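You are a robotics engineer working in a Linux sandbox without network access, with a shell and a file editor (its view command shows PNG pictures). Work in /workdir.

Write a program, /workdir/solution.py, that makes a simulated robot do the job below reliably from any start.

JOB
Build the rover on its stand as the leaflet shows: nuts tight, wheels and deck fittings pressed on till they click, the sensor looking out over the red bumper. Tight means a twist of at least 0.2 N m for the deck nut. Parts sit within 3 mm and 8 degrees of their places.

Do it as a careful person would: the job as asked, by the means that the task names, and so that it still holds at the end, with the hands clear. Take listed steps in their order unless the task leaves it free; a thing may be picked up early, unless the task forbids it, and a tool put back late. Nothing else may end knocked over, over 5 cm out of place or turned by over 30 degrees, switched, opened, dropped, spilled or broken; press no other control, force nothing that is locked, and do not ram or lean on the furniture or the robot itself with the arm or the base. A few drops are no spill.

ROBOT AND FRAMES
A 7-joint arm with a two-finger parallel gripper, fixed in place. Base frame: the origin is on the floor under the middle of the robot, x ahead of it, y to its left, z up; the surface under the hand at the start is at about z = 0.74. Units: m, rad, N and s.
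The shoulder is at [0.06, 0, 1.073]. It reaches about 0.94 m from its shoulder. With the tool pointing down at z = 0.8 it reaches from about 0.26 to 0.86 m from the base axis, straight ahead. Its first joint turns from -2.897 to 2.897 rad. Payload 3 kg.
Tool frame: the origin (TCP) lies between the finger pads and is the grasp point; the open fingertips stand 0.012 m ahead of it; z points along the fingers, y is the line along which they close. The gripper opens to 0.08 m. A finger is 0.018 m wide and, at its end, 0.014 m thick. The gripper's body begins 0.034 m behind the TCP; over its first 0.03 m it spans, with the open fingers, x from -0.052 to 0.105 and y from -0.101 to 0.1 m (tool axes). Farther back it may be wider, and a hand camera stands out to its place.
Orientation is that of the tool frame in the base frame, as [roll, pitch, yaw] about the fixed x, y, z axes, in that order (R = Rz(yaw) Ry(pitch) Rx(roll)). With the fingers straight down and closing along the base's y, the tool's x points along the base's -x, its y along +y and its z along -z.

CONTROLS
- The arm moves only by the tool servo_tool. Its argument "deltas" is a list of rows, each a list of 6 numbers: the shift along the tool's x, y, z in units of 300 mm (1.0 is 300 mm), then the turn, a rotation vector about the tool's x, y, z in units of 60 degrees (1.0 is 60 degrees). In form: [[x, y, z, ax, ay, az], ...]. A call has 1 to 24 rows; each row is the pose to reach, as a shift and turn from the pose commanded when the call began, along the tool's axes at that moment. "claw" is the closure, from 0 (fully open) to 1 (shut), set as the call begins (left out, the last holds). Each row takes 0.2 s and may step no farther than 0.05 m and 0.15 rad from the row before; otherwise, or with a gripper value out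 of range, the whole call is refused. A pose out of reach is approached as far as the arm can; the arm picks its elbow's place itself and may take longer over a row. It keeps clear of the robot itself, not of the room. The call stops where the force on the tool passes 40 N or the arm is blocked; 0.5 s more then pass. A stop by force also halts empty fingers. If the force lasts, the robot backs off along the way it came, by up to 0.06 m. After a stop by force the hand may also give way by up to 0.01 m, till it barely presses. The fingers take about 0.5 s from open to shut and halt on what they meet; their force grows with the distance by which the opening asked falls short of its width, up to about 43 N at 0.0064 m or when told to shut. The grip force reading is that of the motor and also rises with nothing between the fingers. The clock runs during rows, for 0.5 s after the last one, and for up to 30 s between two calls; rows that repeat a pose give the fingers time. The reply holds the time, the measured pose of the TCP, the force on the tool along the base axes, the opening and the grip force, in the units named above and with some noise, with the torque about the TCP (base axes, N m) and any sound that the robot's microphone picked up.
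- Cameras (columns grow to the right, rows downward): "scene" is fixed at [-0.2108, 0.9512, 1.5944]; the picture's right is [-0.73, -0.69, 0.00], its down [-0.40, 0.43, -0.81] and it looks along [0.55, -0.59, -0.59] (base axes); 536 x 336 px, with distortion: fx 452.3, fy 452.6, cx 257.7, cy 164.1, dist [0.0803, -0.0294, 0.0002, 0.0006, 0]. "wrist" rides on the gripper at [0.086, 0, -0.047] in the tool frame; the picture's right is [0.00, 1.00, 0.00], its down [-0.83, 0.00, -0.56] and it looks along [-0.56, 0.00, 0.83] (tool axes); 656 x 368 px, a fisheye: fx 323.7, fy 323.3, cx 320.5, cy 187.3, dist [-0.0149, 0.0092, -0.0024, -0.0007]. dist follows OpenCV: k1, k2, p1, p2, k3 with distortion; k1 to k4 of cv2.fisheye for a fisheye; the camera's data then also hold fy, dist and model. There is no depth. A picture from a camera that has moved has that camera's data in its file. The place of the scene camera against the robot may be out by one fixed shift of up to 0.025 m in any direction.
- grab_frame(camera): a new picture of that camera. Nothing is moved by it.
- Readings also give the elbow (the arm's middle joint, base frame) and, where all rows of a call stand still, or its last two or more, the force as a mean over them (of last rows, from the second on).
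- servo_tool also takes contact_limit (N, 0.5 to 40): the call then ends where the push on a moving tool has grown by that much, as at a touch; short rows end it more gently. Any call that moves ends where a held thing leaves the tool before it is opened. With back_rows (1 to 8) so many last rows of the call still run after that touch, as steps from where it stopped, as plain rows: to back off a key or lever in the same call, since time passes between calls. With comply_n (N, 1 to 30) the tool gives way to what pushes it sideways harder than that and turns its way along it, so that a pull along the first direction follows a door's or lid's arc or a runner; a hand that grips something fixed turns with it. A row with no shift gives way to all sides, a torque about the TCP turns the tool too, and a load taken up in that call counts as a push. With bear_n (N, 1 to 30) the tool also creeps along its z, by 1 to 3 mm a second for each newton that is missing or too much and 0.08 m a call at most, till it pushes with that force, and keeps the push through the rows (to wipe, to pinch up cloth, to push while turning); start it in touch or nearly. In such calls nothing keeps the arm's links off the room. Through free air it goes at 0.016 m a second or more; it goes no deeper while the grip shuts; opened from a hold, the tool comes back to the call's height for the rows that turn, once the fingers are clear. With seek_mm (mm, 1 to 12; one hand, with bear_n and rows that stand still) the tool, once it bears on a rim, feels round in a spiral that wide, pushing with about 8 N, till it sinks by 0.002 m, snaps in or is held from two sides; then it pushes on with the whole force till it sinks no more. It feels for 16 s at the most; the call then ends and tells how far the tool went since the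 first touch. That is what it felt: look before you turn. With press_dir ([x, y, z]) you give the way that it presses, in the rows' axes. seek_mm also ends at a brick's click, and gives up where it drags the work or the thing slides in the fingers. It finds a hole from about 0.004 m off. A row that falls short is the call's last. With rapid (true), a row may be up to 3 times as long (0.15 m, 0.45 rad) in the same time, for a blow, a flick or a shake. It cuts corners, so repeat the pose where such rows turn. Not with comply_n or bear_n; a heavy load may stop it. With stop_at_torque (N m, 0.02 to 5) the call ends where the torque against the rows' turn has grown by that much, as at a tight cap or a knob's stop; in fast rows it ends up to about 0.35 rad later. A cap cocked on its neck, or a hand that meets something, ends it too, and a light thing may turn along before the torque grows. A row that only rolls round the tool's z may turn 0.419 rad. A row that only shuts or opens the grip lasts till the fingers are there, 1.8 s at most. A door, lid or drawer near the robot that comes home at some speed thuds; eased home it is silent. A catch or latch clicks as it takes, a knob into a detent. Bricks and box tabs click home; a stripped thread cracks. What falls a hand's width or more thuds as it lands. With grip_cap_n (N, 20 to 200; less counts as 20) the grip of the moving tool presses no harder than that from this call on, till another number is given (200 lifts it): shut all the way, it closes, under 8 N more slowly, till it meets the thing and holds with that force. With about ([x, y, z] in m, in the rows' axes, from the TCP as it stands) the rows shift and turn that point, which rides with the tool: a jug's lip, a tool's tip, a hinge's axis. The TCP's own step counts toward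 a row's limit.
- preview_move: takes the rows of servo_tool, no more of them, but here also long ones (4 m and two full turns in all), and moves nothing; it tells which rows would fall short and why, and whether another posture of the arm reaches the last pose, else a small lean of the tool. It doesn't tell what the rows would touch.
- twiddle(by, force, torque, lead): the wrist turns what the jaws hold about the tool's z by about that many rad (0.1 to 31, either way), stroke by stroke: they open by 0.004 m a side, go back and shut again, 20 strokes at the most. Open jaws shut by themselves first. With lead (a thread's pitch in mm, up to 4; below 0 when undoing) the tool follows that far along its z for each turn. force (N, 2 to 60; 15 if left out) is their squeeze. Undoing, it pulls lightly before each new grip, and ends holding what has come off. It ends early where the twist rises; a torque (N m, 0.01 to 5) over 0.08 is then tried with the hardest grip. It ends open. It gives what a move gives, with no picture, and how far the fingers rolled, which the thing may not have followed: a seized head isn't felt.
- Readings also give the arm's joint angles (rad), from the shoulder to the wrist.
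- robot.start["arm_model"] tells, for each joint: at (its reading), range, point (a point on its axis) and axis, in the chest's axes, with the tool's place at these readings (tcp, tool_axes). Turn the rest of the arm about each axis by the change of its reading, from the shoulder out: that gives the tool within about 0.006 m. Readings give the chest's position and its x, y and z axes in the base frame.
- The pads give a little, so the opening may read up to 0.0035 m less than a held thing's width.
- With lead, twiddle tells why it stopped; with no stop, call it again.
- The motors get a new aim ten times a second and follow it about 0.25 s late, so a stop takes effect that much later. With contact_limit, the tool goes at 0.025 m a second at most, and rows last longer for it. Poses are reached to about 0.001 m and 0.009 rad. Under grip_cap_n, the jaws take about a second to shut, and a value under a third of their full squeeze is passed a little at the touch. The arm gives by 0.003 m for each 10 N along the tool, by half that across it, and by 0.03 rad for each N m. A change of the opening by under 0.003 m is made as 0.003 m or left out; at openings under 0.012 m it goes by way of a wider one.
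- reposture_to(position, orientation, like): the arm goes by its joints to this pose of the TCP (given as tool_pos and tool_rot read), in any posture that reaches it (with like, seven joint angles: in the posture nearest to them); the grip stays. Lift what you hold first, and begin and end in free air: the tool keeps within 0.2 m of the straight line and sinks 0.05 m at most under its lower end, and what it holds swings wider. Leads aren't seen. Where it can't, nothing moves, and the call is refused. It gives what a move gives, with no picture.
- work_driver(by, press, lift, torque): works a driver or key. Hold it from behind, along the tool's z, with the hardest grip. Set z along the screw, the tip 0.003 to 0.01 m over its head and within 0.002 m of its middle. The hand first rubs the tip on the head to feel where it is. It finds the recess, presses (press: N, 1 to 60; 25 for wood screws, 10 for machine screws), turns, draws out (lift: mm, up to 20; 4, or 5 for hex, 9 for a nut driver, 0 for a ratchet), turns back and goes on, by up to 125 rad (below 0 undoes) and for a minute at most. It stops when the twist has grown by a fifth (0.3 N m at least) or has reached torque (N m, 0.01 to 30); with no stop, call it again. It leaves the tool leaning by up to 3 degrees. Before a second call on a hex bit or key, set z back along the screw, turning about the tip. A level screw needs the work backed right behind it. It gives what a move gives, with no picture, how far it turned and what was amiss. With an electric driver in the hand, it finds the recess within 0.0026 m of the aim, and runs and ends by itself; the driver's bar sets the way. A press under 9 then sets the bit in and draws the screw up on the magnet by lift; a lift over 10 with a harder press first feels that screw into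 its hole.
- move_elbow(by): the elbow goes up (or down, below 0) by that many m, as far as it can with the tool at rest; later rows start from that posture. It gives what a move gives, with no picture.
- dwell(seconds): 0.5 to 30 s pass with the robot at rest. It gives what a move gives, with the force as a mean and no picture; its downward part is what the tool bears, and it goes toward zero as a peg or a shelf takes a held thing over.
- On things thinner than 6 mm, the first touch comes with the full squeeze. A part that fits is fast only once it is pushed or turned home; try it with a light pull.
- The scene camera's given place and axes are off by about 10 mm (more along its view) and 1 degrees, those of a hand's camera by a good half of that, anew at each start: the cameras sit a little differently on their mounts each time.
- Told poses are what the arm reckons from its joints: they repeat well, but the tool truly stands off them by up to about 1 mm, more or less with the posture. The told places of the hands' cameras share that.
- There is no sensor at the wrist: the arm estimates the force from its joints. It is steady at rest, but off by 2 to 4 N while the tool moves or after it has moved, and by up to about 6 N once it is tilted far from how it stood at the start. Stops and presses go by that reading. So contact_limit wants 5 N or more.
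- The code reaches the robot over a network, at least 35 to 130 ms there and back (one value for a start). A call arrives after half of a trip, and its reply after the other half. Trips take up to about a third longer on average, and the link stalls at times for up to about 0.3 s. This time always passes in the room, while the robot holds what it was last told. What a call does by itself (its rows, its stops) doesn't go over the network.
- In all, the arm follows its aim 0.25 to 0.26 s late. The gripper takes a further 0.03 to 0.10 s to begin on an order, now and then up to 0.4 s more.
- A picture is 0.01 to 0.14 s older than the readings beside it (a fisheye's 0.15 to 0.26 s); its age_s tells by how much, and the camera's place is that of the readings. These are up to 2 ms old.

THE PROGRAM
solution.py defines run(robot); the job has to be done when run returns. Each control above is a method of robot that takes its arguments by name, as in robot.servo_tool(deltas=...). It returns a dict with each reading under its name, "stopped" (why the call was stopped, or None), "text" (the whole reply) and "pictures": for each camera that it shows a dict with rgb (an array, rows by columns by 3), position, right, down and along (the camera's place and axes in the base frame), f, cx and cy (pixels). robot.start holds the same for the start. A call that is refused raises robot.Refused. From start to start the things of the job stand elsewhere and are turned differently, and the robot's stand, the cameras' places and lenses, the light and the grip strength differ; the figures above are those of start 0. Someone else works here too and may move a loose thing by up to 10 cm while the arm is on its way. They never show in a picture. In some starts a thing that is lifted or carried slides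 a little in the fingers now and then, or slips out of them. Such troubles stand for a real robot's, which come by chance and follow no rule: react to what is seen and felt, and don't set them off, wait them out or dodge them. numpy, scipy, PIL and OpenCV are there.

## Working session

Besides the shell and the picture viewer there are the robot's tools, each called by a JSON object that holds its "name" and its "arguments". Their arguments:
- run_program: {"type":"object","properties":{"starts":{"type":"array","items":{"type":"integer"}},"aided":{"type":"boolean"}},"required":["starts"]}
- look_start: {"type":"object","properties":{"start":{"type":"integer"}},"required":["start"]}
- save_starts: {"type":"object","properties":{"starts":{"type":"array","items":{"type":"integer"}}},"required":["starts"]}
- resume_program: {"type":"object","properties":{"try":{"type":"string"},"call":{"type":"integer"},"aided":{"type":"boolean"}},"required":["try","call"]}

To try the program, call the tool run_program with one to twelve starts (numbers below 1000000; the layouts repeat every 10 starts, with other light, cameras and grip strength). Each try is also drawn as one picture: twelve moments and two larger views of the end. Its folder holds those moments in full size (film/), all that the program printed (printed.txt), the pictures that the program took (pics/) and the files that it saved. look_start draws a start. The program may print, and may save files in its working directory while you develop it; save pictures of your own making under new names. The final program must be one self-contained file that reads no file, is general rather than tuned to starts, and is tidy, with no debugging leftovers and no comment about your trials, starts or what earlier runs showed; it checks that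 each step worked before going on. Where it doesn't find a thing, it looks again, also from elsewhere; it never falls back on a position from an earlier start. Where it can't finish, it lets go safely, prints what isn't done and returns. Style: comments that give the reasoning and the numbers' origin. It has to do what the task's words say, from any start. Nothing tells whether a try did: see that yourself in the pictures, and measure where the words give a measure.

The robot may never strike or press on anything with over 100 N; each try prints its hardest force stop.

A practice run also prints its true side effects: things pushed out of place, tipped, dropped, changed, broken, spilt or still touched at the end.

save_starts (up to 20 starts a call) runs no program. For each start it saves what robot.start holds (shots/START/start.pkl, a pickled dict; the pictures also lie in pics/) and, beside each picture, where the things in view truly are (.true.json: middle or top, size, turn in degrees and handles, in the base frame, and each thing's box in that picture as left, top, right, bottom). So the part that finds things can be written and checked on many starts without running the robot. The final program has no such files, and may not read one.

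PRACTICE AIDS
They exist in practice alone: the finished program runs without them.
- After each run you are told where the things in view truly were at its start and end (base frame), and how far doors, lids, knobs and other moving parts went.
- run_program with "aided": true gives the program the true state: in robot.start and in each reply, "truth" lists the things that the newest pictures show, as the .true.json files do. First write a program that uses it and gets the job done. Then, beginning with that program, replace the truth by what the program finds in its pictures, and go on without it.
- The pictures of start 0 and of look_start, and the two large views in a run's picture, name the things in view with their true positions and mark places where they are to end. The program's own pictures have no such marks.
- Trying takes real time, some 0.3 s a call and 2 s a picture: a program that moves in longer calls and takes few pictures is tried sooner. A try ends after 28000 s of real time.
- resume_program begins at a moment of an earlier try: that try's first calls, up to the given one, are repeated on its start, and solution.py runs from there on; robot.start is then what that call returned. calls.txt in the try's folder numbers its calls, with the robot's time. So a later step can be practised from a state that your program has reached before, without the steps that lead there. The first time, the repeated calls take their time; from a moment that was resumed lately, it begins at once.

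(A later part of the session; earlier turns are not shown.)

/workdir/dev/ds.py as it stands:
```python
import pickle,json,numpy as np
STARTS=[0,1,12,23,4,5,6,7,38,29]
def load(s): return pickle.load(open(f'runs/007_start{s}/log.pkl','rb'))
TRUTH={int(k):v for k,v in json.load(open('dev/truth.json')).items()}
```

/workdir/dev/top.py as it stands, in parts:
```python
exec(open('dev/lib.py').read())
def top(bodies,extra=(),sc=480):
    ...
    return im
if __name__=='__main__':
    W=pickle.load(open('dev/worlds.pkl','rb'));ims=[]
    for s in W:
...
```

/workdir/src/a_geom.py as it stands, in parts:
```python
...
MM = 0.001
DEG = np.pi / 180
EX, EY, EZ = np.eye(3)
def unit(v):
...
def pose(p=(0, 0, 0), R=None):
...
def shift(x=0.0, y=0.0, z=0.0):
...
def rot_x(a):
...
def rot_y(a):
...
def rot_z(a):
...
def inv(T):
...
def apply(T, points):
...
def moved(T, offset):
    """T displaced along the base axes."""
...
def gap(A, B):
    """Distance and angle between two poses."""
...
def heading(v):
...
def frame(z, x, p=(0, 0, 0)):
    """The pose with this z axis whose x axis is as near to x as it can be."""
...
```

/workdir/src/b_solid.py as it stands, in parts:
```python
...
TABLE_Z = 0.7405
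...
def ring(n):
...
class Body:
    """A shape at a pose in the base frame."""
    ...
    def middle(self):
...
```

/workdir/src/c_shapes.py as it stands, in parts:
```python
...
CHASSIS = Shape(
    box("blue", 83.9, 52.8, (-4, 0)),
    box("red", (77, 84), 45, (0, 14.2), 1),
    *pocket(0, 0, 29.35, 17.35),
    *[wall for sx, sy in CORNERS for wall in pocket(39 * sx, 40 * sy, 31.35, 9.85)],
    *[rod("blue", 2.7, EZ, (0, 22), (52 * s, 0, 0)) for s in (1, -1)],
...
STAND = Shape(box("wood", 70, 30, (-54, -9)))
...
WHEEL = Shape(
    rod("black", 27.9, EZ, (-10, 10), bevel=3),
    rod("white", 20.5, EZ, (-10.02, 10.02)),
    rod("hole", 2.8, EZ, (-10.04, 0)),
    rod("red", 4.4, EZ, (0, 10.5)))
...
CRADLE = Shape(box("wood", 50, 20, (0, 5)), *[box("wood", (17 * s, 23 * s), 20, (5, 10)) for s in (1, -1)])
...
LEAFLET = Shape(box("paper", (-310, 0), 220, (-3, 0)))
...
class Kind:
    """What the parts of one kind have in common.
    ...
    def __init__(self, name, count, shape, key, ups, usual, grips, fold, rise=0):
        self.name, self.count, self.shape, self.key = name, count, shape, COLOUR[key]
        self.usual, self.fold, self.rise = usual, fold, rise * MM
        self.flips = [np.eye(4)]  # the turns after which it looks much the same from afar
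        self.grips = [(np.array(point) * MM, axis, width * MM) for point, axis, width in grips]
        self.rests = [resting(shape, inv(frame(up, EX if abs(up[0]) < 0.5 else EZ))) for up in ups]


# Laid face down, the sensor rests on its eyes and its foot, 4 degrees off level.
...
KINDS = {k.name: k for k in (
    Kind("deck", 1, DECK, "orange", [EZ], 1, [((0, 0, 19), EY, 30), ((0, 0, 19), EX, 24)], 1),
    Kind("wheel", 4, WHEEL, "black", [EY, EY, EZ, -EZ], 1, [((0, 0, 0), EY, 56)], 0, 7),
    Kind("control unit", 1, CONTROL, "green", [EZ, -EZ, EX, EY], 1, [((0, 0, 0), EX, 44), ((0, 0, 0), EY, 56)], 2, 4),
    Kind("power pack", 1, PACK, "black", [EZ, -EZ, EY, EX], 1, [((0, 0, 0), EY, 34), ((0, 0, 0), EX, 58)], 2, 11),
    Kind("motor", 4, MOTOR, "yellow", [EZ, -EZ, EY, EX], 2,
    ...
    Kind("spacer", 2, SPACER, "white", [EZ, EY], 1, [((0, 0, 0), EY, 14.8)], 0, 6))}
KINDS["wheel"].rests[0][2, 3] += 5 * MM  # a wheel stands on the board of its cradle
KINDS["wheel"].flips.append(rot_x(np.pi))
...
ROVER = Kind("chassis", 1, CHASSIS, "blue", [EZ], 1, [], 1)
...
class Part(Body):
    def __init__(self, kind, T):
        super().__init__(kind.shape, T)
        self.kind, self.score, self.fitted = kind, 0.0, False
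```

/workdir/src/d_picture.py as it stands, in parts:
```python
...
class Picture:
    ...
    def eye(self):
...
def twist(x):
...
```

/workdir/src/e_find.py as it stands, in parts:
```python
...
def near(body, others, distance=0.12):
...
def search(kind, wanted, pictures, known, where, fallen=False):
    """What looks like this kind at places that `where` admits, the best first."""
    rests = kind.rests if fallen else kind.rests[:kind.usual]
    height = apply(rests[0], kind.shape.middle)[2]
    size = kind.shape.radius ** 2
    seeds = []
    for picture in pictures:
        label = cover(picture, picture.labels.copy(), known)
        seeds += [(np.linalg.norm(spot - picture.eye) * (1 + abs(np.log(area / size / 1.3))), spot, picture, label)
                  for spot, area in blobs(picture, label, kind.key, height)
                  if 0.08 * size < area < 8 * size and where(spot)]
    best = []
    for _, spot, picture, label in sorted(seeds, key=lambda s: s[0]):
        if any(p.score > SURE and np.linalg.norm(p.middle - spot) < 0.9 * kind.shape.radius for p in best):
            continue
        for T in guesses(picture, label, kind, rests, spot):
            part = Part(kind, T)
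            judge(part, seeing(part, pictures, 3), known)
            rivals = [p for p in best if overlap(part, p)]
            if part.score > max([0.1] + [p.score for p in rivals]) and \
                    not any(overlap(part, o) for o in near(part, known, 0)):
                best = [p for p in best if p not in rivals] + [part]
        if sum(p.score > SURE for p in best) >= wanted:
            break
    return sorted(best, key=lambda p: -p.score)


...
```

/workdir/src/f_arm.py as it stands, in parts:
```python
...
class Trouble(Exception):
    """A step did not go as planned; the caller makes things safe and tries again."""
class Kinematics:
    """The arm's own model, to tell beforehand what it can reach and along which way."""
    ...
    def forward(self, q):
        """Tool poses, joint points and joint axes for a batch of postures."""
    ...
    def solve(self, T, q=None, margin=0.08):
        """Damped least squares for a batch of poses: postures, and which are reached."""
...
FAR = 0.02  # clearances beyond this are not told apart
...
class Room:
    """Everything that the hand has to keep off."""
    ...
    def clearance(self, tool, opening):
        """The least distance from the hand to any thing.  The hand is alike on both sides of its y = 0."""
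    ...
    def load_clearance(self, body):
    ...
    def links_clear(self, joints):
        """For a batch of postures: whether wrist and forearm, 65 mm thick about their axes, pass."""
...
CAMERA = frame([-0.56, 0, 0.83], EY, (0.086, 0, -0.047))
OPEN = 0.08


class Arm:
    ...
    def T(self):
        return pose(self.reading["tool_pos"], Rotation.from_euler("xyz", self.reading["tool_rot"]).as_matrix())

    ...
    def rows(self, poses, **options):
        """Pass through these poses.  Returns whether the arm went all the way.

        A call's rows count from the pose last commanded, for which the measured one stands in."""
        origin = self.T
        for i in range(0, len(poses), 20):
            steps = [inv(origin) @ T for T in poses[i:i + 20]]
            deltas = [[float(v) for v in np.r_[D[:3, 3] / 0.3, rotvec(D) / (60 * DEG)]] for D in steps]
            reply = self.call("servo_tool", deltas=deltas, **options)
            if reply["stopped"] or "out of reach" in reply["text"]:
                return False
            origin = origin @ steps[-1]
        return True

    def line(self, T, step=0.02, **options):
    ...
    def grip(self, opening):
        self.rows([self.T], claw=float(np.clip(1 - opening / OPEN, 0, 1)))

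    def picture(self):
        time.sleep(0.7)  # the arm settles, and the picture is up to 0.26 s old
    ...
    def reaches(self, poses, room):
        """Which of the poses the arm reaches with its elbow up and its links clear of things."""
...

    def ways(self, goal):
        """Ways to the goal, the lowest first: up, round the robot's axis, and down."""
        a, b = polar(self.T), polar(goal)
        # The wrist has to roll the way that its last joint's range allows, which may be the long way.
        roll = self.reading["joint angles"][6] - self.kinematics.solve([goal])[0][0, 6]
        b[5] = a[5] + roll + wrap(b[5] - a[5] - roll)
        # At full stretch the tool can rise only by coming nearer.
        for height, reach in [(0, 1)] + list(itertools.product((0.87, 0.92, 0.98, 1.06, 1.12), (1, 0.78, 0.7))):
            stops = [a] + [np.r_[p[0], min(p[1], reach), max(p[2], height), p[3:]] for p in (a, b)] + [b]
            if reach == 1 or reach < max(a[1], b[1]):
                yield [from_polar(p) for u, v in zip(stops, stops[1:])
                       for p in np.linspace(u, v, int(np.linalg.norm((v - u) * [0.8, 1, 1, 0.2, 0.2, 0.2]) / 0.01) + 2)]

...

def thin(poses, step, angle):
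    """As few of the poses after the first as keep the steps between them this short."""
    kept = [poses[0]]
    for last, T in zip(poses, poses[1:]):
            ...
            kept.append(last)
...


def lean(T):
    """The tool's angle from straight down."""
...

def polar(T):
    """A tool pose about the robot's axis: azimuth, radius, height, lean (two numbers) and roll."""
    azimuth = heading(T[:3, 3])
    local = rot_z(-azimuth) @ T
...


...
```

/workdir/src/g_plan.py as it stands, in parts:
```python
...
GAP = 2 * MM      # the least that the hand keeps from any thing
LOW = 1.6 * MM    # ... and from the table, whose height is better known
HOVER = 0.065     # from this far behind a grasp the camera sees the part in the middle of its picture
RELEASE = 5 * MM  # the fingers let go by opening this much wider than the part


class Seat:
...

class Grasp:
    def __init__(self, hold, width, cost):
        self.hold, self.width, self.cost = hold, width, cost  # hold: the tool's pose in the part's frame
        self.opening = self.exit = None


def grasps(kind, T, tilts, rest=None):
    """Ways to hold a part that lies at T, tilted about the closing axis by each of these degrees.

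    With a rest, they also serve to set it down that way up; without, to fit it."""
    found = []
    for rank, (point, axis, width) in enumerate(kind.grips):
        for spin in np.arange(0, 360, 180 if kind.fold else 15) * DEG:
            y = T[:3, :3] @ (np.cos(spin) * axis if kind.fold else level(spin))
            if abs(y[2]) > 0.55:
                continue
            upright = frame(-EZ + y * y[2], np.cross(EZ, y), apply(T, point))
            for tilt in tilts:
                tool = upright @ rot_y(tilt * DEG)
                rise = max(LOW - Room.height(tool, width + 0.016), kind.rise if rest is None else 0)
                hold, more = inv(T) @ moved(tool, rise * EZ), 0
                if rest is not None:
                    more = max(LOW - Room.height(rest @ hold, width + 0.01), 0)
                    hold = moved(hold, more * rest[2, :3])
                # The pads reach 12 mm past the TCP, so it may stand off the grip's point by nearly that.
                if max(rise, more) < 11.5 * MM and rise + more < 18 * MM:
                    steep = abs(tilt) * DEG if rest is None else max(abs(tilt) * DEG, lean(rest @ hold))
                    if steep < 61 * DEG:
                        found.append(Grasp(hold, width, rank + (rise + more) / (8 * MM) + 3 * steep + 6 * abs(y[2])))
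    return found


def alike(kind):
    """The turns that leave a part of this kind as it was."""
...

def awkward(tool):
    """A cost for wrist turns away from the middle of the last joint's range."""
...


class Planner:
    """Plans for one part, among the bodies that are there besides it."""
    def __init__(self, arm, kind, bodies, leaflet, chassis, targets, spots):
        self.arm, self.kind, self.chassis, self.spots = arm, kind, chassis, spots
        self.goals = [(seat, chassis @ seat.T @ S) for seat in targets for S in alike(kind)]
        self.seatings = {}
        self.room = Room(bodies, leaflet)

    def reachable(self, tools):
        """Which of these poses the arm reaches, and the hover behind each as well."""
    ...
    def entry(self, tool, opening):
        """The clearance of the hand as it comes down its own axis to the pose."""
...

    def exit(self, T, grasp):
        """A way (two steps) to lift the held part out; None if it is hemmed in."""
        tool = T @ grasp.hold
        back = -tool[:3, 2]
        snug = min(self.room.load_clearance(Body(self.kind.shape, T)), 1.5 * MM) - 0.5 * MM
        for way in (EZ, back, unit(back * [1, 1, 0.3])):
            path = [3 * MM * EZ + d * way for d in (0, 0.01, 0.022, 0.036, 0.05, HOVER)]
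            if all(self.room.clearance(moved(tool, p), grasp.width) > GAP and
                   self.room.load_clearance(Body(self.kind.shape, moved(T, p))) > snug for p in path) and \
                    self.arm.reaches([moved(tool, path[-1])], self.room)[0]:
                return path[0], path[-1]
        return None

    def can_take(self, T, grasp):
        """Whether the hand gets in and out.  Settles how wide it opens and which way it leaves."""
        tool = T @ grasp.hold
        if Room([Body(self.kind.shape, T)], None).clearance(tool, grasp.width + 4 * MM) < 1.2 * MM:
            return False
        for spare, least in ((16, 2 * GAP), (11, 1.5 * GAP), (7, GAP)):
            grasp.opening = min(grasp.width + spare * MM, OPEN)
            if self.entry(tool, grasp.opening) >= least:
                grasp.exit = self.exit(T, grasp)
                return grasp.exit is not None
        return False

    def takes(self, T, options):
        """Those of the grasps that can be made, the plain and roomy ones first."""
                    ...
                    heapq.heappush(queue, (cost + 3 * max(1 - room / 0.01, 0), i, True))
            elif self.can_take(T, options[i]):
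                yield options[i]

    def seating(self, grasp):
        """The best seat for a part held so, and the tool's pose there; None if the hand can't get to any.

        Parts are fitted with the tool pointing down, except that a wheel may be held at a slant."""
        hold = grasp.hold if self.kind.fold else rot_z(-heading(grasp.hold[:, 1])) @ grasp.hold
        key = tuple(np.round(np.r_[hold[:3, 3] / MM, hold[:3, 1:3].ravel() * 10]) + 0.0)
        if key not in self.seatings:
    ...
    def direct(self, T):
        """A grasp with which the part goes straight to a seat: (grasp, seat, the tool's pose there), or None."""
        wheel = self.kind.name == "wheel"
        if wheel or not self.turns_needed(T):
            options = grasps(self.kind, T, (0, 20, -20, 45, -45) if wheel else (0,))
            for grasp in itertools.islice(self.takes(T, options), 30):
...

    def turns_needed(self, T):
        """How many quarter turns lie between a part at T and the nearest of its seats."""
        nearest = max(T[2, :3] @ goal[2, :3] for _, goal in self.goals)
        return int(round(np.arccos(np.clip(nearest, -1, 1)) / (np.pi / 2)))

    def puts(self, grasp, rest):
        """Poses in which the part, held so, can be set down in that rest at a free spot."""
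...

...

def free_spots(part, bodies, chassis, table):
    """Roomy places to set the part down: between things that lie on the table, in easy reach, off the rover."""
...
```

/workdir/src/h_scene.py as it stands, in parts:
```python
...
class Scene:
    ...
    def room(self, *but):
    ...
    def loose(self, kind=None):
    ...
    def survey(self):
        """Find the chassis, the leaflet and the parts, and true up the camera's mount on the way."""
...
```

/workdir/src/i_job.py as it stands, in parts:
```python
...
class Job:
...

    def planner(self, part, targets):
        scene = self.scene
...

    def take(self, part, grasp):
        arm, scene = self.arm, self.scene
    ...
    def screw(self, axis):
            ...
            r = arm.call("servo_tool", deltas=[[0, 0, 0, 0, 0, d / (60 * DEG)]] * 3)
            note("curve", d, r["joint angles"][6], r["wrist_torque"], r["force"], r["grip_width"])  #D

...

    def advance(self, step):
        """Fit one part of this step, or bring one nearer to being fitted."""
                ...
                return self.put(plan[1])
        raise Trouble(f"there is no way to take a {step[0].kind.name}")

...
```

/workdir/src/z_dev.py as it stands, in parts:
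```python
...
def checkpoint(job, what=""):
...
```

```bash
cd /workdir; cp -r src src_bak1; python3 - <<'E'
import re
p='src/f_arm.py'; s=open(p).read()
a=s.index("    def ways(self, goal):"); b=s.index("def thin(")
s=s[:a]+'''    def ways(self, goal, room):
        """Ways to the goal that the joints can go, the lowest first: up, across, and down."""
        model, ends = self.kinematics, (self.T, goal)
        postures = model.solve([self.T], self.reading["joint angles"], 0.02)[0][0], model.solve([goal])[0][0]
        for height in (0, 0.87, 0.92, 0.98, 1.06, 1.12):
            # Where the tool can't rise straight, as at full stretch, the solver comes as near as it can.
            up, down = ([q, *model.solve([moved(T, h * EZ) for h in np.linspace(0, max(height - T[2, 3], 0), 5)[1:]], q)[0]]
                        for T, q in zip(ends, postures))
            stops = up + down[::-1]
            q = np.vstack([np.linspace(u, v, int(np.abs((v - u) * LEVERS).sum() / 0.012) + 2) for u, v in zip(stops, stops[1:])])
            poses, joints, _ = model.forward(q)
            if room.links_clear(joints[2:]).all():
                yield [self.T, *poses, goal]

    def travel(self, goal, room, opening=None, exact=True):
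        """Go to the goal by the lowest way that keeps clear of things."""
        width = max(self.opening, opening or 0)

        def margin(T):
            clear = min(room.clearance(T, width), room.height(T) - room.floor)
            return min(clear, room.load_clearance(Body(self.load.shape, T @ inv(self.hold)))) if self.load else clear

        ends = [(T[:3, 3], margin(T)) for T in (self.T, goal)]

        def safe(T):
            # Near the ends the way may be as narrow as they are.  Elsewhere it passes above the
            # tallest loose thing (a wheel in its cradle, 61 mm), in case one has been moved.
            close = [clear for p, clear in ends if np.linalg.norm(T[:2, 3] - p[:2]) < 0.04]
            hanging = min(self.load.shape.radius, 0.045) if self.load else 0
            high = min(room.height(T), T[2, 3] - TABLE_Z - hanging) > 0.07
            return (bool(close) or high) and margin(T) > 0.7 * min(close + [FAR]) - MM

        poses = next((way for way in self.ways(goal, room) if all(map(safe, way))), None)
        if poses is None:
            raise Trouble("there is no clear way")
        options = {} if opening is None else {"claw": closure(opening)}
        self.rows(thin(poses, 0.04, 0.135), **options)
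        distance, angle = gap(self.T, goal)
        if self.reading["stopped"] or distance > 0.008 or angle > 0.05:
            raise Trouble("the arm was stopped on its way")
        if exact and (distance > 0.0012 or angle > 0.012):
            self.line(goal)


def closure(opening):
    return float(np.clip(1 - opening / OPEN, 0, 1))


'''+s[b:]
s=s.replace("claw=float(np.clip(1 - opening / OPEN, 0, 1)))\n\n    def picture","claw=closure(opening))\n\n    def picture")
s=s[:s.index("\n\ndef polar(T)")]
s=s.replace("OPEN = 0.08\n","OPEN = 0.08\nLEVERS = np.array([0.8, 0.8, 0.5, 0.5, 0.25, 0.25, 0.15])  # how far each joint swings the hand, in m per rad\n")
open(p,'w').write(s)

p='src/g_plan.py'; s=open(p).read()
a=s.index("class Grasp:"); b=s.index("def awkward(")
s=s[:a]+'''class Grasp:
    def __init__(self, hold, width, cost, rest):
        self.hold, self.width, self.cost = hold, width, cost  # hold: the tool's pose in the part's frame
        self.rest = rest  # how the part is to lie when it is set down
        self.opening = self.exit = None


def grasps(kind, T, tilts, rest=None):
    """Ways to hold a part that lies at T, tilted about the closing axis by each of these degrees.

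    With a rest, they also serve to set it down that way up; without, to fit it."""
    found, rests = [], None if rest is None else rest @ kind.alike
    for rank, (point, axis, width) in enumerate(kind.grips):
        for y in (ring(24) if not kind.fold and not axis[2] else np.array([axis, -axis])) @ T[:3, :3].T:
            if abs(y[2]) > 0.55:
                continue
            upright = frame(-EZ + y * y[2], np.cross(EZ, y), apply(T, point))
            for tilt, spare in itertools.product(tilts, (0,) if rest is None else (0, 6 * MM)):
                tool = upright @ rot_y(tilt * DEG)
                rise = max(LOW - Room.height(tool, width + 0.016), kind.rise if rest is None else 0) + spare
                hold, more, steep, down = inv(T) @ moved(tool, rise * EZ), 0, abs(tilt) * DEG, None
                if rest is not None:
                    down = rests[(rests[:, 2, :3] @ hold[:3, 2]).argmin()]
                    more = max(LOW - Room.height(down @ hold, width + 0.01), 0)
                    hold, steep = moved(hold, more * down[2, :3]), max(steep, lean(down @ hold))
                # The pads reach 12 mm past the TCP, so it may stand off the grip's point by nearly that.
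                if max(rise, more) < 11.5 * MM and rise + more < 18 * MM and steep < 61 * DEG:
                    found.append(Grasp(hold, width, rank + (rise + more) / (8 * MM) + 3 * steep + 6 * abs(y[2]), down))
    return found


'''+s[b:]
s=s.replace("for S in alike(kind)]\n        self.seatings","for S in kind.alike]\n        self.seatings")
a=s.index("    def exit(self"); b=s.index("    def can_take(")
s=s[:a]+'''    def exit(self, T, grasp):
        """The steps by which to lift the held part out; None if it is hemmed in."""
        tool = T @ grasp.hold
        back = -tool[:3, 2]
        snug = min(self.room.load_clearance(Body(self.kind.shape, T)), 1.5 * MM) - 0.5 * MM

        def free(step):
            return self.room.clearance(moved(tool, step), grasp.width) > GAP and \\
                self.room.load_clearance(Body(self.kind.shape, moved(T, step))) > snug

        # From under the chassis a part first has to come out sideways.
        ways = [(0 * EZ, EZ), (0 * EZ, back)] + [(d * out, EZ) for d in (0.015, 0.04) for out in self.outward(T)]
        for aside, way in ways:
            path = [3 * MM * EZ + aside * k for k in (0.5, 1)]
            path += [path[-1] + d * way for d in (0.008, 0.018, 0.03, 0.045, HOVER)]
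            if all(map(free, path)) and self.arm.reaches([moved(tool, path[-1])], self.room)[0]:
                return path
        return None

    def outward(self, T):
        """The directions that lead a part at T away from the chassis."""
        x, y = (np.sign(apply(inv(self.chassis), T[:3, 3])[i]) * self.chassis[:3, i] for i in (0, 1))
        return x, y, unit(x + y)

'''+s[b:]
a=s.index("    def puts(self"); b=s.index("def free_spots(")
s=s[:a]+'''    def puts(self, grasp):
        """Poses in which the part, held so, can be set down at a free spot."""
        poses = [shift(*spot) @ rot_z(yaw) @ grasp.rest for spot in self.spots for yaw in np.arange(0, 360, 30) * DEG]
        tools = [T @ grasp.hold for T in poses]
        # Pointing toward the robot is easy for the arm; pointing away it soon meets a joint's end.
        costs = [i // 12 * 0.3 + awkward(tool) + 2 * max(tool[:2, 2] @ unit(tool[:2, 3]), 0)
                 for i, tool in enumerate(tools)]
        reached = self.reachable(tools)
        for i in np.argsort(costs):
            if reached[i] and self.entry(tools[i], grasp.width + 2 * RELEASE) > 3 * GAP and \\
                    self.room.load_clearance(Body(self.kind.shape, poses[i])) > 0.015:
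                yield poses[i]

    def staged(self, T, must_turn=False):
        """A grasp and a pose on the table that bring the part nearer to being fitted: (grasp, pose), or None.

        That is a quarter turn toward its seat or, failing that, a move to where such a turn or the fitting works."""
        needed = self.turns_needed(T)
        for rest in sorted(self.kind.rests, key=self.turns_needed):
            turns = self.turns_needed(rest)
            if turns > needed - must_turn:
                break
            options = grasps(self.kind, T, np.arange(-60, 61, 5), rest)
            for grasp in itertools.islice(self.takes(T, options), 6):
                for put in itertools.islice(self.puts(grasp), 12):
                    if self.direct(put) or 0 < turns < needed or (turns and not must_turn and self.staged(put, True)):
                        return grasp, put
        return None


'''+s[b:]
open(p,'w').write(s)

p='src/c_shapes.py'; s=open(p).read()
s=s.replace('''        self.flips = [np.eye(4)]''','''        # The turns that leave it as it was; a nut and a spacer go on either way up.
        self.alike = np.array([rot_z(a * DEG) @ rot_x(b) for a in range(0, 360, 360 // (fold or 24))
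                               for b in ((0, np.pi) if name in ("nut", "spacer") else (0,))])
        self.flips = [np.eye(4)]''')
s=s.replace('''Kind("wheel", 4, WHEEL, "black", [EY, EY, EZ, -EZ], 1, [((0, 0, 0), EY, 56)], 0, 7)''','''Kind("wheel", 4, WHEEL, "black", [EY, EZ, EY, -EZ], 1, [((0, 0, 0), EY, 56)], 0, 7)''')
open(p,'w').write(s)
E
tail -20 src/f_arm.py; grep -n "alike(" src/*.py
```

```text
def closure(opening):
    return float(np.clip(1 - opening / OPEN, 0, 1))


def thin(poses, step, angle):
    """As few of the poses after the first as keep the steps between them this short."""
    kept = [poses[0]]
    for last, T in zip(poses, poses[1:]):
        # The trace of the turn between two poses gives its angle.
        if np.linalg.norm(T[:3, 3] - kept[-1][:3, 3]) > step or \
                (T[:3, :3] * kept[-1][:3, :3]).sum() < 1 + 2 * np.cos(angle):
            kept.append(last)
    return kept[1:] + [poses[-1]]


def lean(T):
    """The tool's angle from straight down."""
    return np.arccos(np.clip(-T[2, 2], -1, 1))
```

```bash
cd /workdir; python3 - <<'E'
p='src/c_shapes.py'; s=open(p).read()
s=s.replace('''[EY, EZ, EY, -EZ], 1,''','''[EZ, EY, -EZ], 0,''')
s=s.replace('''        self.usual, self.fold, self.rise = usual, fold, rise * MM''','''        self.fold, self.rise = fold, rise * MM''')
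s=s.replace('''for up in ups]
''','''for up in ups]
        self.laid, self.fallen = self.rests[:usual], self.rests[usual:]
''')
s=s.replace('''KINDS["wheel"].rests[0][2, 3] += 5 * MM  # a wheel stands on the board of its cradle''','''KINDS["wheel"].laid = [moved(KINDS["wheel"].rests[1], 5 * MM * EZ)]  # it stands on the board of its cradle''')
open(p,'w').write(s)
p='src/e_find.py'; s=open(p).read()
s=s.replace("rests = kind.rests if fallen else kind.rests[:kind.usual]","rests = kind.laid + kind.fallen * fallen")
open(p,'w').write(s)

p='src/g_plan.py'; s=open(p).read()
s=s.replace('''            elif self.can_take(T, options[i]):
                yield options[i]
''','''            elif self.can_take(T, options[i]):
                options[i].cost = cost
                yield options[i]

    def effort(self, T):
        """The cost of the easiest way to get the part out at all."""
        level_move = max(self.kind.rests, key=lambda R: (R @ self.kind.alike)[:, 2, :3].dot(T[2, :3]).max())
        return next((g.cost for g in self.takes(T, grasps(self.kind, T, TILTS, level_move))), np.inf)
''')
s=s.replace("np.arange(-60, 61, 5), rest)","TILTS, rest)")
s=s.replace("(0, 20, -20, 45, -45) if wheel","(0, 10, -10, 20, -20, 32, -32, 45, -45) if wheel")
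s=s.replace("wider than the part\n","wider than the part\nTILTS = range(-60, 61, 5)\n")
s=s.replace('''        nearest = max(T[2, :3] @ goal[2, :3] for _, goal in self.goals)
''','''        nearest = max(T[2, :3] @ goal[2, :3] for _, goal in self.goals)
        if self.kind.name == "wheel":  # lying with its cap up, it is taken and fitted at a slant
            return int(T[2, 2] < -0.7)
''')
s=s.replace('''        wheel = self.kind.name == "wheel"
        if wheel or not self.turns_needed(T):
''','''        wheel = self.kind.name == "wheel"
        if not self.turns_needed(T):
''')
open(p,'w').write(s)

p='src/i_job.py'; s=open(p).read()
a=s.index("    def planner(self"); b=s.index("    def take(self")
s=s[:a]+'''    def planner(self, part, bodies=None):
        scene = self.scene
        bodies = scene.bodies(part) if bodies is None else bodies
        targets = [seat for step in self.steps for seat in step if seat.kind is part.kind and not seat.part]
        spots = free_spots(part, bodies + [scene.leaflet], scene.chassis.T, scene.table)
        return Planner(self.arm, part.kind, bodies, scene.leaflet, scene.chassis.T, targets, spots)

'''+s[b:]
a=s.index("    def advance(self")
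s=s[:a]+'''    def fit_directly(self, part):
        plan = self.planner(part).direct(part.T)
        if plan:
            grasp, seat, tool = plan
            goal = inv(self.scene.chassis.T) @ tool @ inv(grasp.hold)
            self.take(part, grasp)
            self.install(seat, goal)
        return bool(plan)

    def move(self, part):
        """Set the part down where, or the way up that, it is nearer to being fitted."""
        plan = self.planner(part).staged(part.T)
        if plan:
            self.take(part, plan[0])
            self.put(plan[1])
        return bool(plan)

    def make_room(self, part):
        """Move a loose neighbour that keeps the hand from the part."""
        scene = self.scene
        for other in sorted(near(part, scene.loose(), 0.11), key=lambda p: np.linalg.norm(p.middle - part.middle)):
            if self.planner(part, scene.bodies(part, other)).effort(part.T) < np.inf and self.move(other):
                return True
        return False

    def threatened(self, part):
        """Whether the rover, as it grows, will come to be in the way of this part."""
        scene = self.scene
        if np.linalg.norm(part.middle - scene.chassis.middle) > 0.25 or part.cleared is part.T:
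            return False
        number = next(i for i, step in enumerate(self.steps) if step[0].kind is part.kind)
        now = [b for b in scene.bodies() if b not in scene.loose()]
        coming = [Body(seat.kind.shape, scene.chassis.T @ seat.T)
                  for step in self.steps[:number + 1] for seat in step if not seat.part]
        if self.planner(part, now + coming).effort(part.T) > self.planner(part, now).effort(part.T) + 3:
            return True
        part.cleared = part.T
        return False

    def advance(self, step):
        """Fit one part of this step, or bring one nearer to being fitted."""
        kind = step[0].kind
        first = [p for p in self.scene.loose() if self.threatened(p)]
        own = self.scene.loose(kind)
        for action, parts in ((self.fit_directly, [p for p in first if p in own]), (self.move, first),
                              (self.make_room, first), (self.fit_directly, own), (self.move, own), (self.make_room, own)):
            if any(map(action, parts)):
                return
        raise Trouble(f"there is no way to take a {kind.name}")

    def run(self, upto=9):
        if not self.scene.chassis:  #D
            self.scene.survey()
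            checkpoint(self, "survey")  #D
        for step in self.steps[:upto]:
            while not all(seat.part for seat in step):
                self.advance(step)
                checkpoint(self, step[0].kind.name)  #D
'''
open(p,'w').write(s)
p='src/c_shapes.py'; s=open(p).read()
s=s.replace('''        self.kind, self.score, self.fitted = kind, 0.0, False
''','''        self.kind, self.score, self.fitted = kind, 0.0, False
        self.cleared = None  # the pose in which it was found to stay within reach as the rover grows
''')
open(p,'w').write(s)
E
cat > dev/dry.py <<'E'
"""planner + travel dry run. args: layouts (0-9 real, >=10 synthetic)"""
exec(open('dev/lib.py').read())
W={k%10:v for k,v in pickle.load(open('dev/worlds.pkl','rb')).items()}
START=pickle.load(open('shots/0/start.pkl','rb'))
def cradles(parts): return [Body(CRADLE,pose([*p.T[:2,3],TABLE_Z])@rot_z(heading(p.T[:,2])+np.pi/2)) for p in parts if p.kind.name=='wheel']
def world(n):
    if n<10:
        C,lf,ps=W[n];return C,lf,[Part(KINDS[k],T) for k,T in ps]
    rng=np.random.default_rng(n);C,lf,_=W[n%10];U=rng.uniform
    parts=[];fixed=[Body(CHASSIS,C),Body(STAND,C),Body(LEAFLET,lf)];h=heading(C[:,0])
    def far(T,k):
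        m=apply(T,KINDS[k].shape.middle);return np.hypot(m[0]-0.06,m[1])>0.875 or np.hypot(m[0],m[1])<0.35
    def at(k,x,y,yaw,rest=0): return pose([*apply(C,[x,y,0])[:2],0])@rot_z(h+yaw*DEG)@KINDS[k].laid[rest]
    def ok(ps,g=0.02):
        for p in ps:
            P=apply(p.T,p.shape.points)
            if far(p.T,p.kind.name) or min(b.distance(P).min() for b in fixed[1:]+parts)<g or fixed[0].distance(P).min()<0.004: return False
            x,y,_=apply(inv(C),p.middle)
            if abs(x)<0.105 and abs(y)<0.063: return False
        return True
    def add(f,g=0.02):
        for _ in range(2000):
            ps=f()
            if ok(ps,g): parts.extend(ps);fixed.extend(cradles(ps));return
        raise Exception('layout')
    add(lambda:[Part(KINDS['deck'],at('deck',U(-.07,.05),U(.108,.22),rng.choice([0,0,0,90,-90])+U(-11,11)))])
    def pair(s):
        x,y,a=U(-.1,.1),s*U(.27,.4),U(-32,32);f=rng.choice([0,180])
        return [Part(KINDS['wheel'],at('wheel',x+d*np.cos(a*DEG),y+d*np.sin(a*DEG),a+f)) for d in (-.05,.05)]
    add(lambda:pair(1));add(lambda:pair(-1))
    for i in range(4): add(lambda:[Part(KINDS['motor'],at('motor',U(-.11,.17),U(-.3,0),U(-35,35)+180*(i%2),i//2))],0.012)
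    for k,y in (('power pack',(-.46,0)),('spacer',(-.44,0)),('spacer',(-.44,0)),('control unit',(-.08,.45)),('nut',(-.12,.45)),('nut',(-.12,.45)),('beacon',(-.15,.46)),('beacon',(-.15,.46)),('sensor',(0,.4))):
        add(lambda:[Part(KINDS[k],at(k,U(-.22,.2),U(*y),U(0,360)))])
    return C,lf,parts
class Fake:
    class Refused(Exception): pass
    def __init__(s):
        s.start=dict(START);s.kin=Kinematics(START);s.q=np.array(START['joint angles']);s.T=Arm(s).T;s.t=0;s.w=0.08
    def servo_tool(s,deltas,claw=None,**k):
        o=s.T;last=np.zeros(6);text=''
        if not 0<len(deltas)<=24: raise s.Refused('rows')
        for d in deltas:
            d=np.array(d)*np.r_[[.3]*3,[60*DEG]*3];a,b=gap(twist(last),twist(d));last=d
            if a>0.05 or b>0.15: raise s.Refused(f'step {a} {b}')
            q=s.q.copy();q[2]*=0.9
            q,ok=s.kin.solve([o@twist(d)],q,0.0);s.q=q[0];s.t+=0.2
            if not ok[0]: s.T=s.kin.forward(q)[0][0];text='out of reach';break
            s.T=o@twist(d)
        if claw is not None: s.w=0.08*(1-claw)
        s.t+=0.6
        return {'tool_pos':s.T[:3,3],'tool_rot':Rotation.from_matrix(s.T[:3,:3]).as_euler('xyz'),'joint angles':s.q,'grip_width':s.w,'stopped':None,'text':text,'force':[0,0,0]}
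class Dry(Job):
    def take(s,part,g):
        arm=s.arm;s.n+=1
        if s.n>60: raise Exception('loop')
        s.msg=f"{part.kind.name} at {np.round(apply(inv(s.scene.chassis.T),part.middle)[:2]*1000)} r{np.hypot(*part.middle[:2]):.2f} lean {lean(part.T@g.hold)/DEG:.0f} op+{(g.opening-g.width)*1000:.0f} w{g.width*1000:.0f} cost {g.cost:.1f}"
        tool=part.T@g.hold
        arm.travel(tool@shift(z=-HOVER),s.scene.room(),g.opening,exact=False)
        assert arm.line(tool),'descent'
        arm.grip(g.width);arm.load,arm.hold=part,g.hold
        assert arm.rows([moved(tool,e) for e in g.exit]),'exit'
    def put(s,T):
        arm=s.arm;s.say('MOVE',s.msg,'->',np.round(apply(inv(s.scene.chassis.T),T[:3,3])[:2]*1000),f'lean {lean(T@arm.hold)/DEG:.0f} up',np.round(T[2,:3]))
        arm.travel(moved(T@arm.hold,0.03*EZ),s.scene.room());assert arm.line(T@arm.hold),'put'
        arm.load.T=T;arm.load=None;assert arm.line(arm.T@shift(z=-HOVER)),'back'
    def install(s,seat,goal):
        arm=s.arm;C=s.scene.chassis.T;tool=C@goal@arm.hold;part=arm.load
        if VERB>1:s.say('fit',s.msg,f'lean {lean(tool)/DEG:.0f}')
        arm.travel(moved(tool,-C[:3,:3]@seat.way*(seat.entry+0.025)),s.scene.room(),exact=False);assert arm.line(tool),'seat'
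        arm.load=None;part.T,part.fitted,seat.part=C@goal,True,part;assert arm.line(arm.T@shift(z=-HOVER)),'back'
    def say(s,*a):
        if VERB:print('   ',*a,f'[{time.process_time()-s.t0:.0f}]',flush=True)
import os;VERB=int(os.environ.get('V',1))
def make(n,cls=Dry,robot=None):
    C,lf,parts=world(n);job=cls(robot or Fake());sc=job.scene;job.n=0;job.t0=time.process_time();job.msg=''
    sc.chassis=Part(ROVER,C);sc.leaflet=Body(LEAFLET,lf);sc.fixed=[sc.chassis,Body(STAND,C)]+cradles(parts);sc.parts=parts
    sc.table=cv2.convexHull(np.vstack([apply(b.T,b.shape.points)[:,:2] for b in sc.bodies()]).astype(np.float32))
    return job
def dry(n):
    job=make(n);sc=job.scene;bad=0
    if VERB:print('layout',n)
    for step in job.steps:
        try:
            while not all(z.part for z in step): job.advance(step)
        except (Trouble,AssertionError) as e:
            bad+=1;k=step[0].kind
            print('  FAIL',n,e,[(np.round(apply(inv(sc.chassis.T),p.middle)[:2]*1000),round(float(np.hypot(p.middle[0]-0.06,p.middle[1])),2)) for p in sc.loose(k)] if 'no way to take' in str(e) else job.msg+' '+traceback.format_exc().split('\n')[-8 if isinstance(e,Trouble) else -4].strip(),flush=True)
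            job.arm.load=None;job.arm.robot.__init__();job.arm.reading=job.arm.robot.start
            for p,z in zip(sc.loose(k),[z for z in step if not z.part]):p.T=sc.chassis.T@z.T;p.fitted=True;z.part=p
    print('done',n,'bad',bad,'takes',job.n,'simt',round(job.arm.robot.t),'cpu',round(time.process_time()-job.t0),flush=True)
if __name__=='__main__' and 'dry.py' in sys.argv[0]:
    for a in sys.argv[1:]: dry(int(a))
E
export OMP_NUM_THREADS=1; (timeout 550 python3 dev/dry.py 0 1 2 3 4 > /tmp/o1 2>&1 &) ; timeout 550 python3 dev/dry.py 5 6 7 8 9 > /tmp/o2 2>&1; sleep 5; cat /tmp/o1 /tmp/o2
```

```text
layout 0
    MOVE sensor at [58. 70.] r0.41 lean 15 op+16 w22 cost 3.5 -> [  40. -273.] lean 15 up [-1.  0.  0.] [31]
    MOVE power pack at [-117. -112.] r0.64 lean 10 op+16 w58 cost 2.2 -> [-165. -135.] lean 10 up [0. 0. 1.] [32]
    MOVE motor at [ -81. -217.] r0.67 lean 0 op+16 w62 cost 2.3 -> [ 135. -188.] lean 0 up [0. 0. 1.] [34]
    MOVE motor at [   2. -154.] r0.56 lean 10 op+16 w62 cost 3.0 -> [ -71. -158.] lean 10 up [0. 0. 1.] [36]
    MOVE spacer at [  7. -65.] r0.51 lean 45 op+16 w15 cost 3.2 -> [   0. -165.] lean 45 up [0. 0. 1.] [49]
    MOVE control unit at [-97.  69.] r0.56 lean 40 op+16 w56 cost 4.6 -> [-90. 180.] lean 40 up [0. 0. 1.] [58]
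    MOVE beacon at [ -2. 285.] r0.47 lean 0 op+16 w16 cost 0.7 -> [ -0. 228.] lean 0 up [0. 1. 0.] [61]
    MOVE beacon at [ -0. 240.] r0.46 lean 55 op+16 w16 cost 6.6 -> [ -0. 240.] lean 35 up [0. 0. 1.] [63]
  FAIL 0 the arm was stopped on its way beacon at [165. -58.] r0.38 lean 10 op+16 w16 cost 1.5 ~~~~~~~~~^^^^^^^^^^^^^^^
    MOVE sensor at [  60. -285.] r0.61 lean 45 op+16 w46 cost 2.7 -> [  74. -239.] lean 41 up [0. 0. 1.] [67]
done 0 bad 1 takes 27 simt 27 cpu 68
layout 1
    MOVE control unit at [ 55. -74.] r0.54 lean 20 op+16 w56 cost 3.6 -> [  60. -255.] lean 20 up [0. 0. 1.] [20]
    MOVE beacon at [128.  39.] r0.56 lean 20 op+16 w16 cost 2.1 -> [ 172. -113.] lean 20 up [0. 1. 0.] [22]
    MOVE motor at [ -51. -258.] r0.57 lean 20 op+16 w19 cost 1.7 -> [ -69. -231.] lean 20 up [0. 0. 1.] [24]
    MOVE motor at [ 168. -263.] r0.35 lean 5 op+16 w19 cost 0.7 -> [ -81. -219.] lean 5 up [ 0.  0. -1.] [25]
    MOVE nut at [38. 78.] r0.65 lean 30 op+16 w26 cost 3.1 -> [ 75. 150.] lean 30 up [0. 0. 1.] [35]
    MOVE nut at [-69.  79.] r0.73 lean 30 op+16 w26 cost 2.9 -> [ -75. -165.] lean 30 up [0. 0. 1.] [41]
    MOVE beacon at [ 180. -105.] r0.42 lean 35 op+16 w16 cost 4.9 -> [ 150. -165.] lean 55 up [0. 0. 1.] [48]
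    MOVE beacon at [153.  91.] r0.58 lean 5 op+16 w16 cost 1.2 -> [153. 139.] lean 5 up [0. 1. 0.] [53]
    MOVE beacon at [150. 150.] r0.63 lean 35 op+16 w16 cost 5.2 -> [150. 150.] lean 55 up [0. 0. 1.] [55]
    MOVE sensor at [125. 335.] r0.80 lean 0 op+16 w46 cost 0.1 -> [128. 186.] lean 0 up [-1.  0.  0.] [58]
    MOVE sensor at [150. 180.] r0.65 lean 30 op+16 w46 cost 3.2 -> [150. 181.] lean 56 up [0. 0. 1.] [58]
done 1 bad 0 takes 29 simt 377 cpu 59
layout 2
    MOVE motor at [ 101. -105.] r0.49 lean 0 op+16 w62 cost 2.8 -> [  62. -157.] lean 0 up [0. 0. 1.] [7]
    MOVE nut at [208. 189.] r0.36 lean 5 op+16 w26 cost 1.2 -> [ 15. 180.] lean 5 up [0. 0. 1.] [13]
    MOVE beacon at [135. 336.] r0.49 lean 0 op+16 w16 cost 0.7 -> [ 18. 169.] lean 0 up [0. 1. 0.] [19]
    MOVE beacon at [ 15. 180.] r0.55 lean 55 op+16 w16 cost 5.2 -> [ 15. 180.] lean 35 up [0. 0. 1.] [21]
  FAIL 2 there is no way to take a beacon [(array([-107.,   49.]), 0.62)]
    MOVE sensor at [134. 228.] r0.45 lean 0 op+16 w46 cost 0.2 -> [187. 159.] lean 0 up [-1.  0.  0.] [26]
    MOVE sensor at [165. 165.] r0.40 lean 45 op+16 w46 cost 4.2 -> [165. 166.] lean 41 up [0. 0. 1.] [27]
done 2 bad 1 takes 23 simt 42 cpu 28
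layout 3
    MOVE power pack at [ -92. -100.] r0.77 lean 10 op+16 w58 cost 2.2 -> [-45. 240.] lean 10 up [0. 0. 1.] [13]
    MOVE motor at [ 37. -72.] r0.64 lean 30 op+16 w62 cost 4.3 -> [  13. -188.] lean 30 up [ 0.  0. -1.] [17]
    MOVE spacer at [-202. -116.] r0.88 lean 20 op+16 w15 cost 1.7 -> [  75. -225.] lean 20 up [0. 0. 1.] [21]
    MOVE nut at [130. -76.] r0.55 lean 25 op+16 w26 cost 2.8 -> [  75. -225.] lean 25 up [0. 0. 1.] [30]
  FAIL 3 descent wheel at [ -25. -383.] r0.82 lean 25 op+16 w56 cost 1.3 assert arm.line(tool),'descent'
    MOVE beacon at [ 130. -143.] r0.57 lean 35 op+16 w16 cost 3.0 -> [ 128. -157.] lean 35 up [0. 1. 0.] [39]
    MOVE beacon at [ 120. -165.] r0.59 lean 35 op+16 w16 cost 5.5 -> [ 120. -165.] lean 55 up [0. 0. 1.] [41]
    MOVE beacon at [111. 314.] r0.59 lean 0 op+16 w16 cost 0.9 -> [112. 277.] lean 0 up [0. 1. 0.] [45]
    MOVE beacon at [120. 285.] r0.57 lean 35 op+16 w16 cost 4.9 -> [120. 285.] lean 55 up [0. 0. 1.] [46]
    MOVE sensor at [-63. 132.] r0.72 lean 45 op+16 w46 cost 3.0 -> [ -0. 166.] lean 41 up [0. 0. 1.] [47]
done 3 bad 1 takes 27 simt 126 cpu 49
layout 4
    MOVE motor at [ -50. -109.] r0.67 lean 25 op+16 w62 cost 4.1 -> [ 107. -217.] lean 25 up [0. 0. 1.] [15]
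    MOVE motor at [135. -40.] r0.47 lean 15 op+16 w19 cost 1.8 -> [ 111. -219.] lean 15 up [ 0.  0. -1.] [16]
    MOVE spacer at [ 65. -76.] r0.55 lean 25 op+16 w15 cost 2.0 -> [  60. -165.] lean 25 up [0. 0. 1.] [23]
    MOVE beacon at [119. 367.] r0.59 lean 0 op+16 w16 cost 0.7 -> [ 67. 367.] lean 0 up [0. 1. 0.] [32]
    MOVE beacon at [ 75. 375.] r0.63 lean 35 op+16 w16 cost 4.9 -> [ 75. 375.] lean 55 up [0. 0. 1.] [33]
    MOVE beacon at [156. 324.] r0.54 lean 55 op+16 w16 cost 5.0 -> [150. 330.] lean 35 up [0. 0. 1.] [36]
    MOVE sensor at [148. 149.] r0.47 lean 45 op+16 w46 cost 2.8 -> [150. 151.] lean 41 up [0. 0. 1.] [38]
done 4 bad 0 takes 25 simt 316 cpu 39
layout 5
    MOVE control unit at [149.   7.] r0.47 lean 25 op+16 w44 cost 2.9 -> [165. 270.] lean 25 up [0. 0. 1.] [32]
    MOVE power pack at [  59. -281.] r0.68 lean 0 op+7 w58 cost 3.8 -> [  15. -255.] lean 0 up [0. 0. 1.] [33]
    MOVE spacer at [ 27. -64.] r0.61 lean 50 op+16 w15 cost 3.3 -> [  30. -165.] lean 50 up [0. 0. 1.] [50]
    MOVE beacon at [182. 366.] r0.48 lean 35 op+16 w16 cost 5.0 -> [180. 360.] lean 55 up [0. 0. 1.] [60]
  FAIL 5 there is no way to take a beacon [(array([-115.,  -44.]), 0.71)]
    MOVE sensor at [-194.  330.] r0.82 lean 30 op+16 w46 cost 4.7 -> [-45. 196.] lean 56 up [0. 0. 1.] [63]
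done 5 bad 1 takes 22 simt 32 cpu 64
layout 6
    MOVE motor at [ -70. -101.] r0.69 lean 25 op+16 w62 cost 4.0 -> [ -13. -202.] lean 25 up [0. 0. 1.] [11]
    MOVE motor at [ 67. -88.] r0.55 lean 25 op+16 w62 cost 4.1 -> [  58. -173.] lean 25 up [0. 0. 1.] [13]
    MOVE spacer at [-157. -411.] r0.88 lean 30 op+16 w15 cost 2.6 -> [  -0. -225.] lean 30 up [0. 0. 1.] [17]
    MOVE control unit at [-234.  249.] r0.87 lean 10 op+16 w56 cost 2.1 -> [ -0. 165.] lean 10 up [0. 0. 1.] [24]
    MOVE beacon at [184. 335.] r0.52 lean 55 op+16 w16 cost 5.0 -> [180. 210.] lean 35 up [0. 0. 1.] [26]
  FAIL 6 there is no way to take a beacon [(array([-138.,  -59.]), 0.71)]
    MOVE sensor at [ 40. 384.] r0.67 lean 35 op+16 w46 cost 3.0 -> [ -1. 166.] lean 51 up [0. 0. 1.] [29]
done 6 bad 1 takes 23 simt 25 cpu 30
layout 7
    MOVE sensor at [-131.   13.] r0.84 lean 5 op+16 w22 cost 4.3 -> [141. 262.] lean 5 up [-1.  0.  0.] [9]
    MOVE motor at [ -40. -253.] r0.80 lean 5 op+16 w62 cost 2.7 -> [  62. -173.] lean 5 up [0. 0. 1.] [12]
    MOVE nut at [127. -36.] r0.58 lean 45 op+16 w26 cost 3.7 -> [ 120. -165.] lean 45 up [0. 0. 1.] [21]
  FAIL 7 there is no way to take a wheel [(array([-121., -340.]), 0.89)]
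    MOVE control unit at [149.  31.] r0.55 lean 25 op+16 w44 cost 2.3 -> [  90. -180.] lean 25 up [0. 0. 1.] [26]
    MOVE beacon at [140. 122.] r0.57 lean 0 op+16 w16 cost 0.7 -> [ 138. -154.] lean 0 up [0. 1. 0.] [31]
    MOVE beacon at [ 135. -165.] r0.60 lean 55 op+16 w16 cost 4.9 -> [ 135. -165.] lean 35 up [0. 0. 1.] [34]
    MOVE beacon at [-128.  459.] r0.94 lean 35 op+16 w16 cost 2.9 -> [  97. -202.] lean 35 up [0. 1. 0.] [39]
    MOVE beacon at [ 105. -210.] r0.65 lean 55 op+16 w16 cost 5.0 -> [ 105. -210.] lean 35 up [0. 0. 1.] [41]
    MOVE sensor at [135. 240.] r0.61 lean 45 op+16 w46 cost 2.7 -> [135. 211.] lean 41 up [0. 0. 1.] [43]
done 7 bad 1 takes 26 simt 140 cpu 44
layout 8
    MOVE power pack at [-127.  -78.] r0.80 lean 5 op+16 w58 cost 1.9 -> [ 165. -165.] lean 5 up [0. 0. 1.] [14]
    MOVE motor at [ 85. -95.] r0.60 lean 25 op+16 w62 cost 4.0 -> [  88. -173.] lean 25 up [ 0.  0. -1.] [17]
    MOVE spacer at [-116.  -28.] r0.78 lean 10 op+11 w15 cost 4.4 -> [  45. -165.] lean 10 up [0. 0. 1.] [26]
    MOVE beacon at [ 44. 371.] r0.68 lean 0 op+16 w16 cost 0.8 -> [191. 378.] lean 0 up [0. 1. 0.] [39]
    MOVE beacon at [180. 375.] r0.56 lean 55 op+16 w16 cost 6.2 -> [180. 375.] lean 35 up [0. 0. 1.] [40]
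    MOVE beacon at [145. 248.] r0.54 lean 0 op+16 w16 cost 0.9 -> [162. 214.] lean 0 up [0. 1. 0.] [43]
    MOVE beacon at [165. 225.] r0.51 lean 35 op+16 w16 cost 5.0 -> [165. 225.] lean 55 up [0. 0. 1.] [44]
    MOVE sensor at [-175.  336.] r0.87 lean 45 op+16 w46 cost 3.0 -> [120. 181.] lean 41 up [0. 0. 1.] [46]
done 8 bad 0 takes 26 simt 347 cpu 47
layout 9
    MOVE motor at [  -1. -121.] r0.66 lean 10 op+16 w62 cost 3.6 -> [  36. -171.] lean 10 up [0. 0. 1.] [17]
    MOVE motor at [ -51. -245.] r0.74 lean 0 op+16 w62 cost 2.7 -> [   9. -186.] lean 0 up [0. 0. 1.] [19]
    MOVE spacer at [115. -25.] r0.54 lean 25 op+16 w15 cost 2.0 -> [ 120. -165.] lean 25 up [0. 0. 1.] [26]
    MOVE wheel at [-120. -342.] r0.84 lean 15 op+11 w56 cost 3.2 -> [  15. -180.] lean 0 up [0. 1. 0.] [34]
    MOVE control unit at [149. 148.] r0.53 lean 0 op+16 w44 cost 0.3 -> [165. 150.] lean 0 up [0. 0. 1.] [36]
    MOVE beacon at [-43. 387.] r0.81 lean 0 op+16 w16 cost 0.9 -> [ 97. 172.] lean 0 up [0. 1. 0.] [39]
    MOVE beacon at [105. 180.] r0.59 lean 35 op+16 w16 cost 4.9 -> [105. 180.] lean 55 up [0. 0. 1.] [41]
    MOVE beacon at [-49. 340.] r0.79 lean 0 op+16 w16 cost 0.9 -> [ 97. 172.] lean 0 up [0. 1. 0.] [45]
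    MOVE beacon at [105. 180.] r0.59 lean 35 op+16 w16 cost 4.9 -> [105. 180.] lean 55 up [0. 0. 1.] [47]
  FAIL 9 there is no way to take a sensor [(array([49., 89.]), 0.57)]
done 9 bad 1 takes 26 simt 0 cpu 52
```

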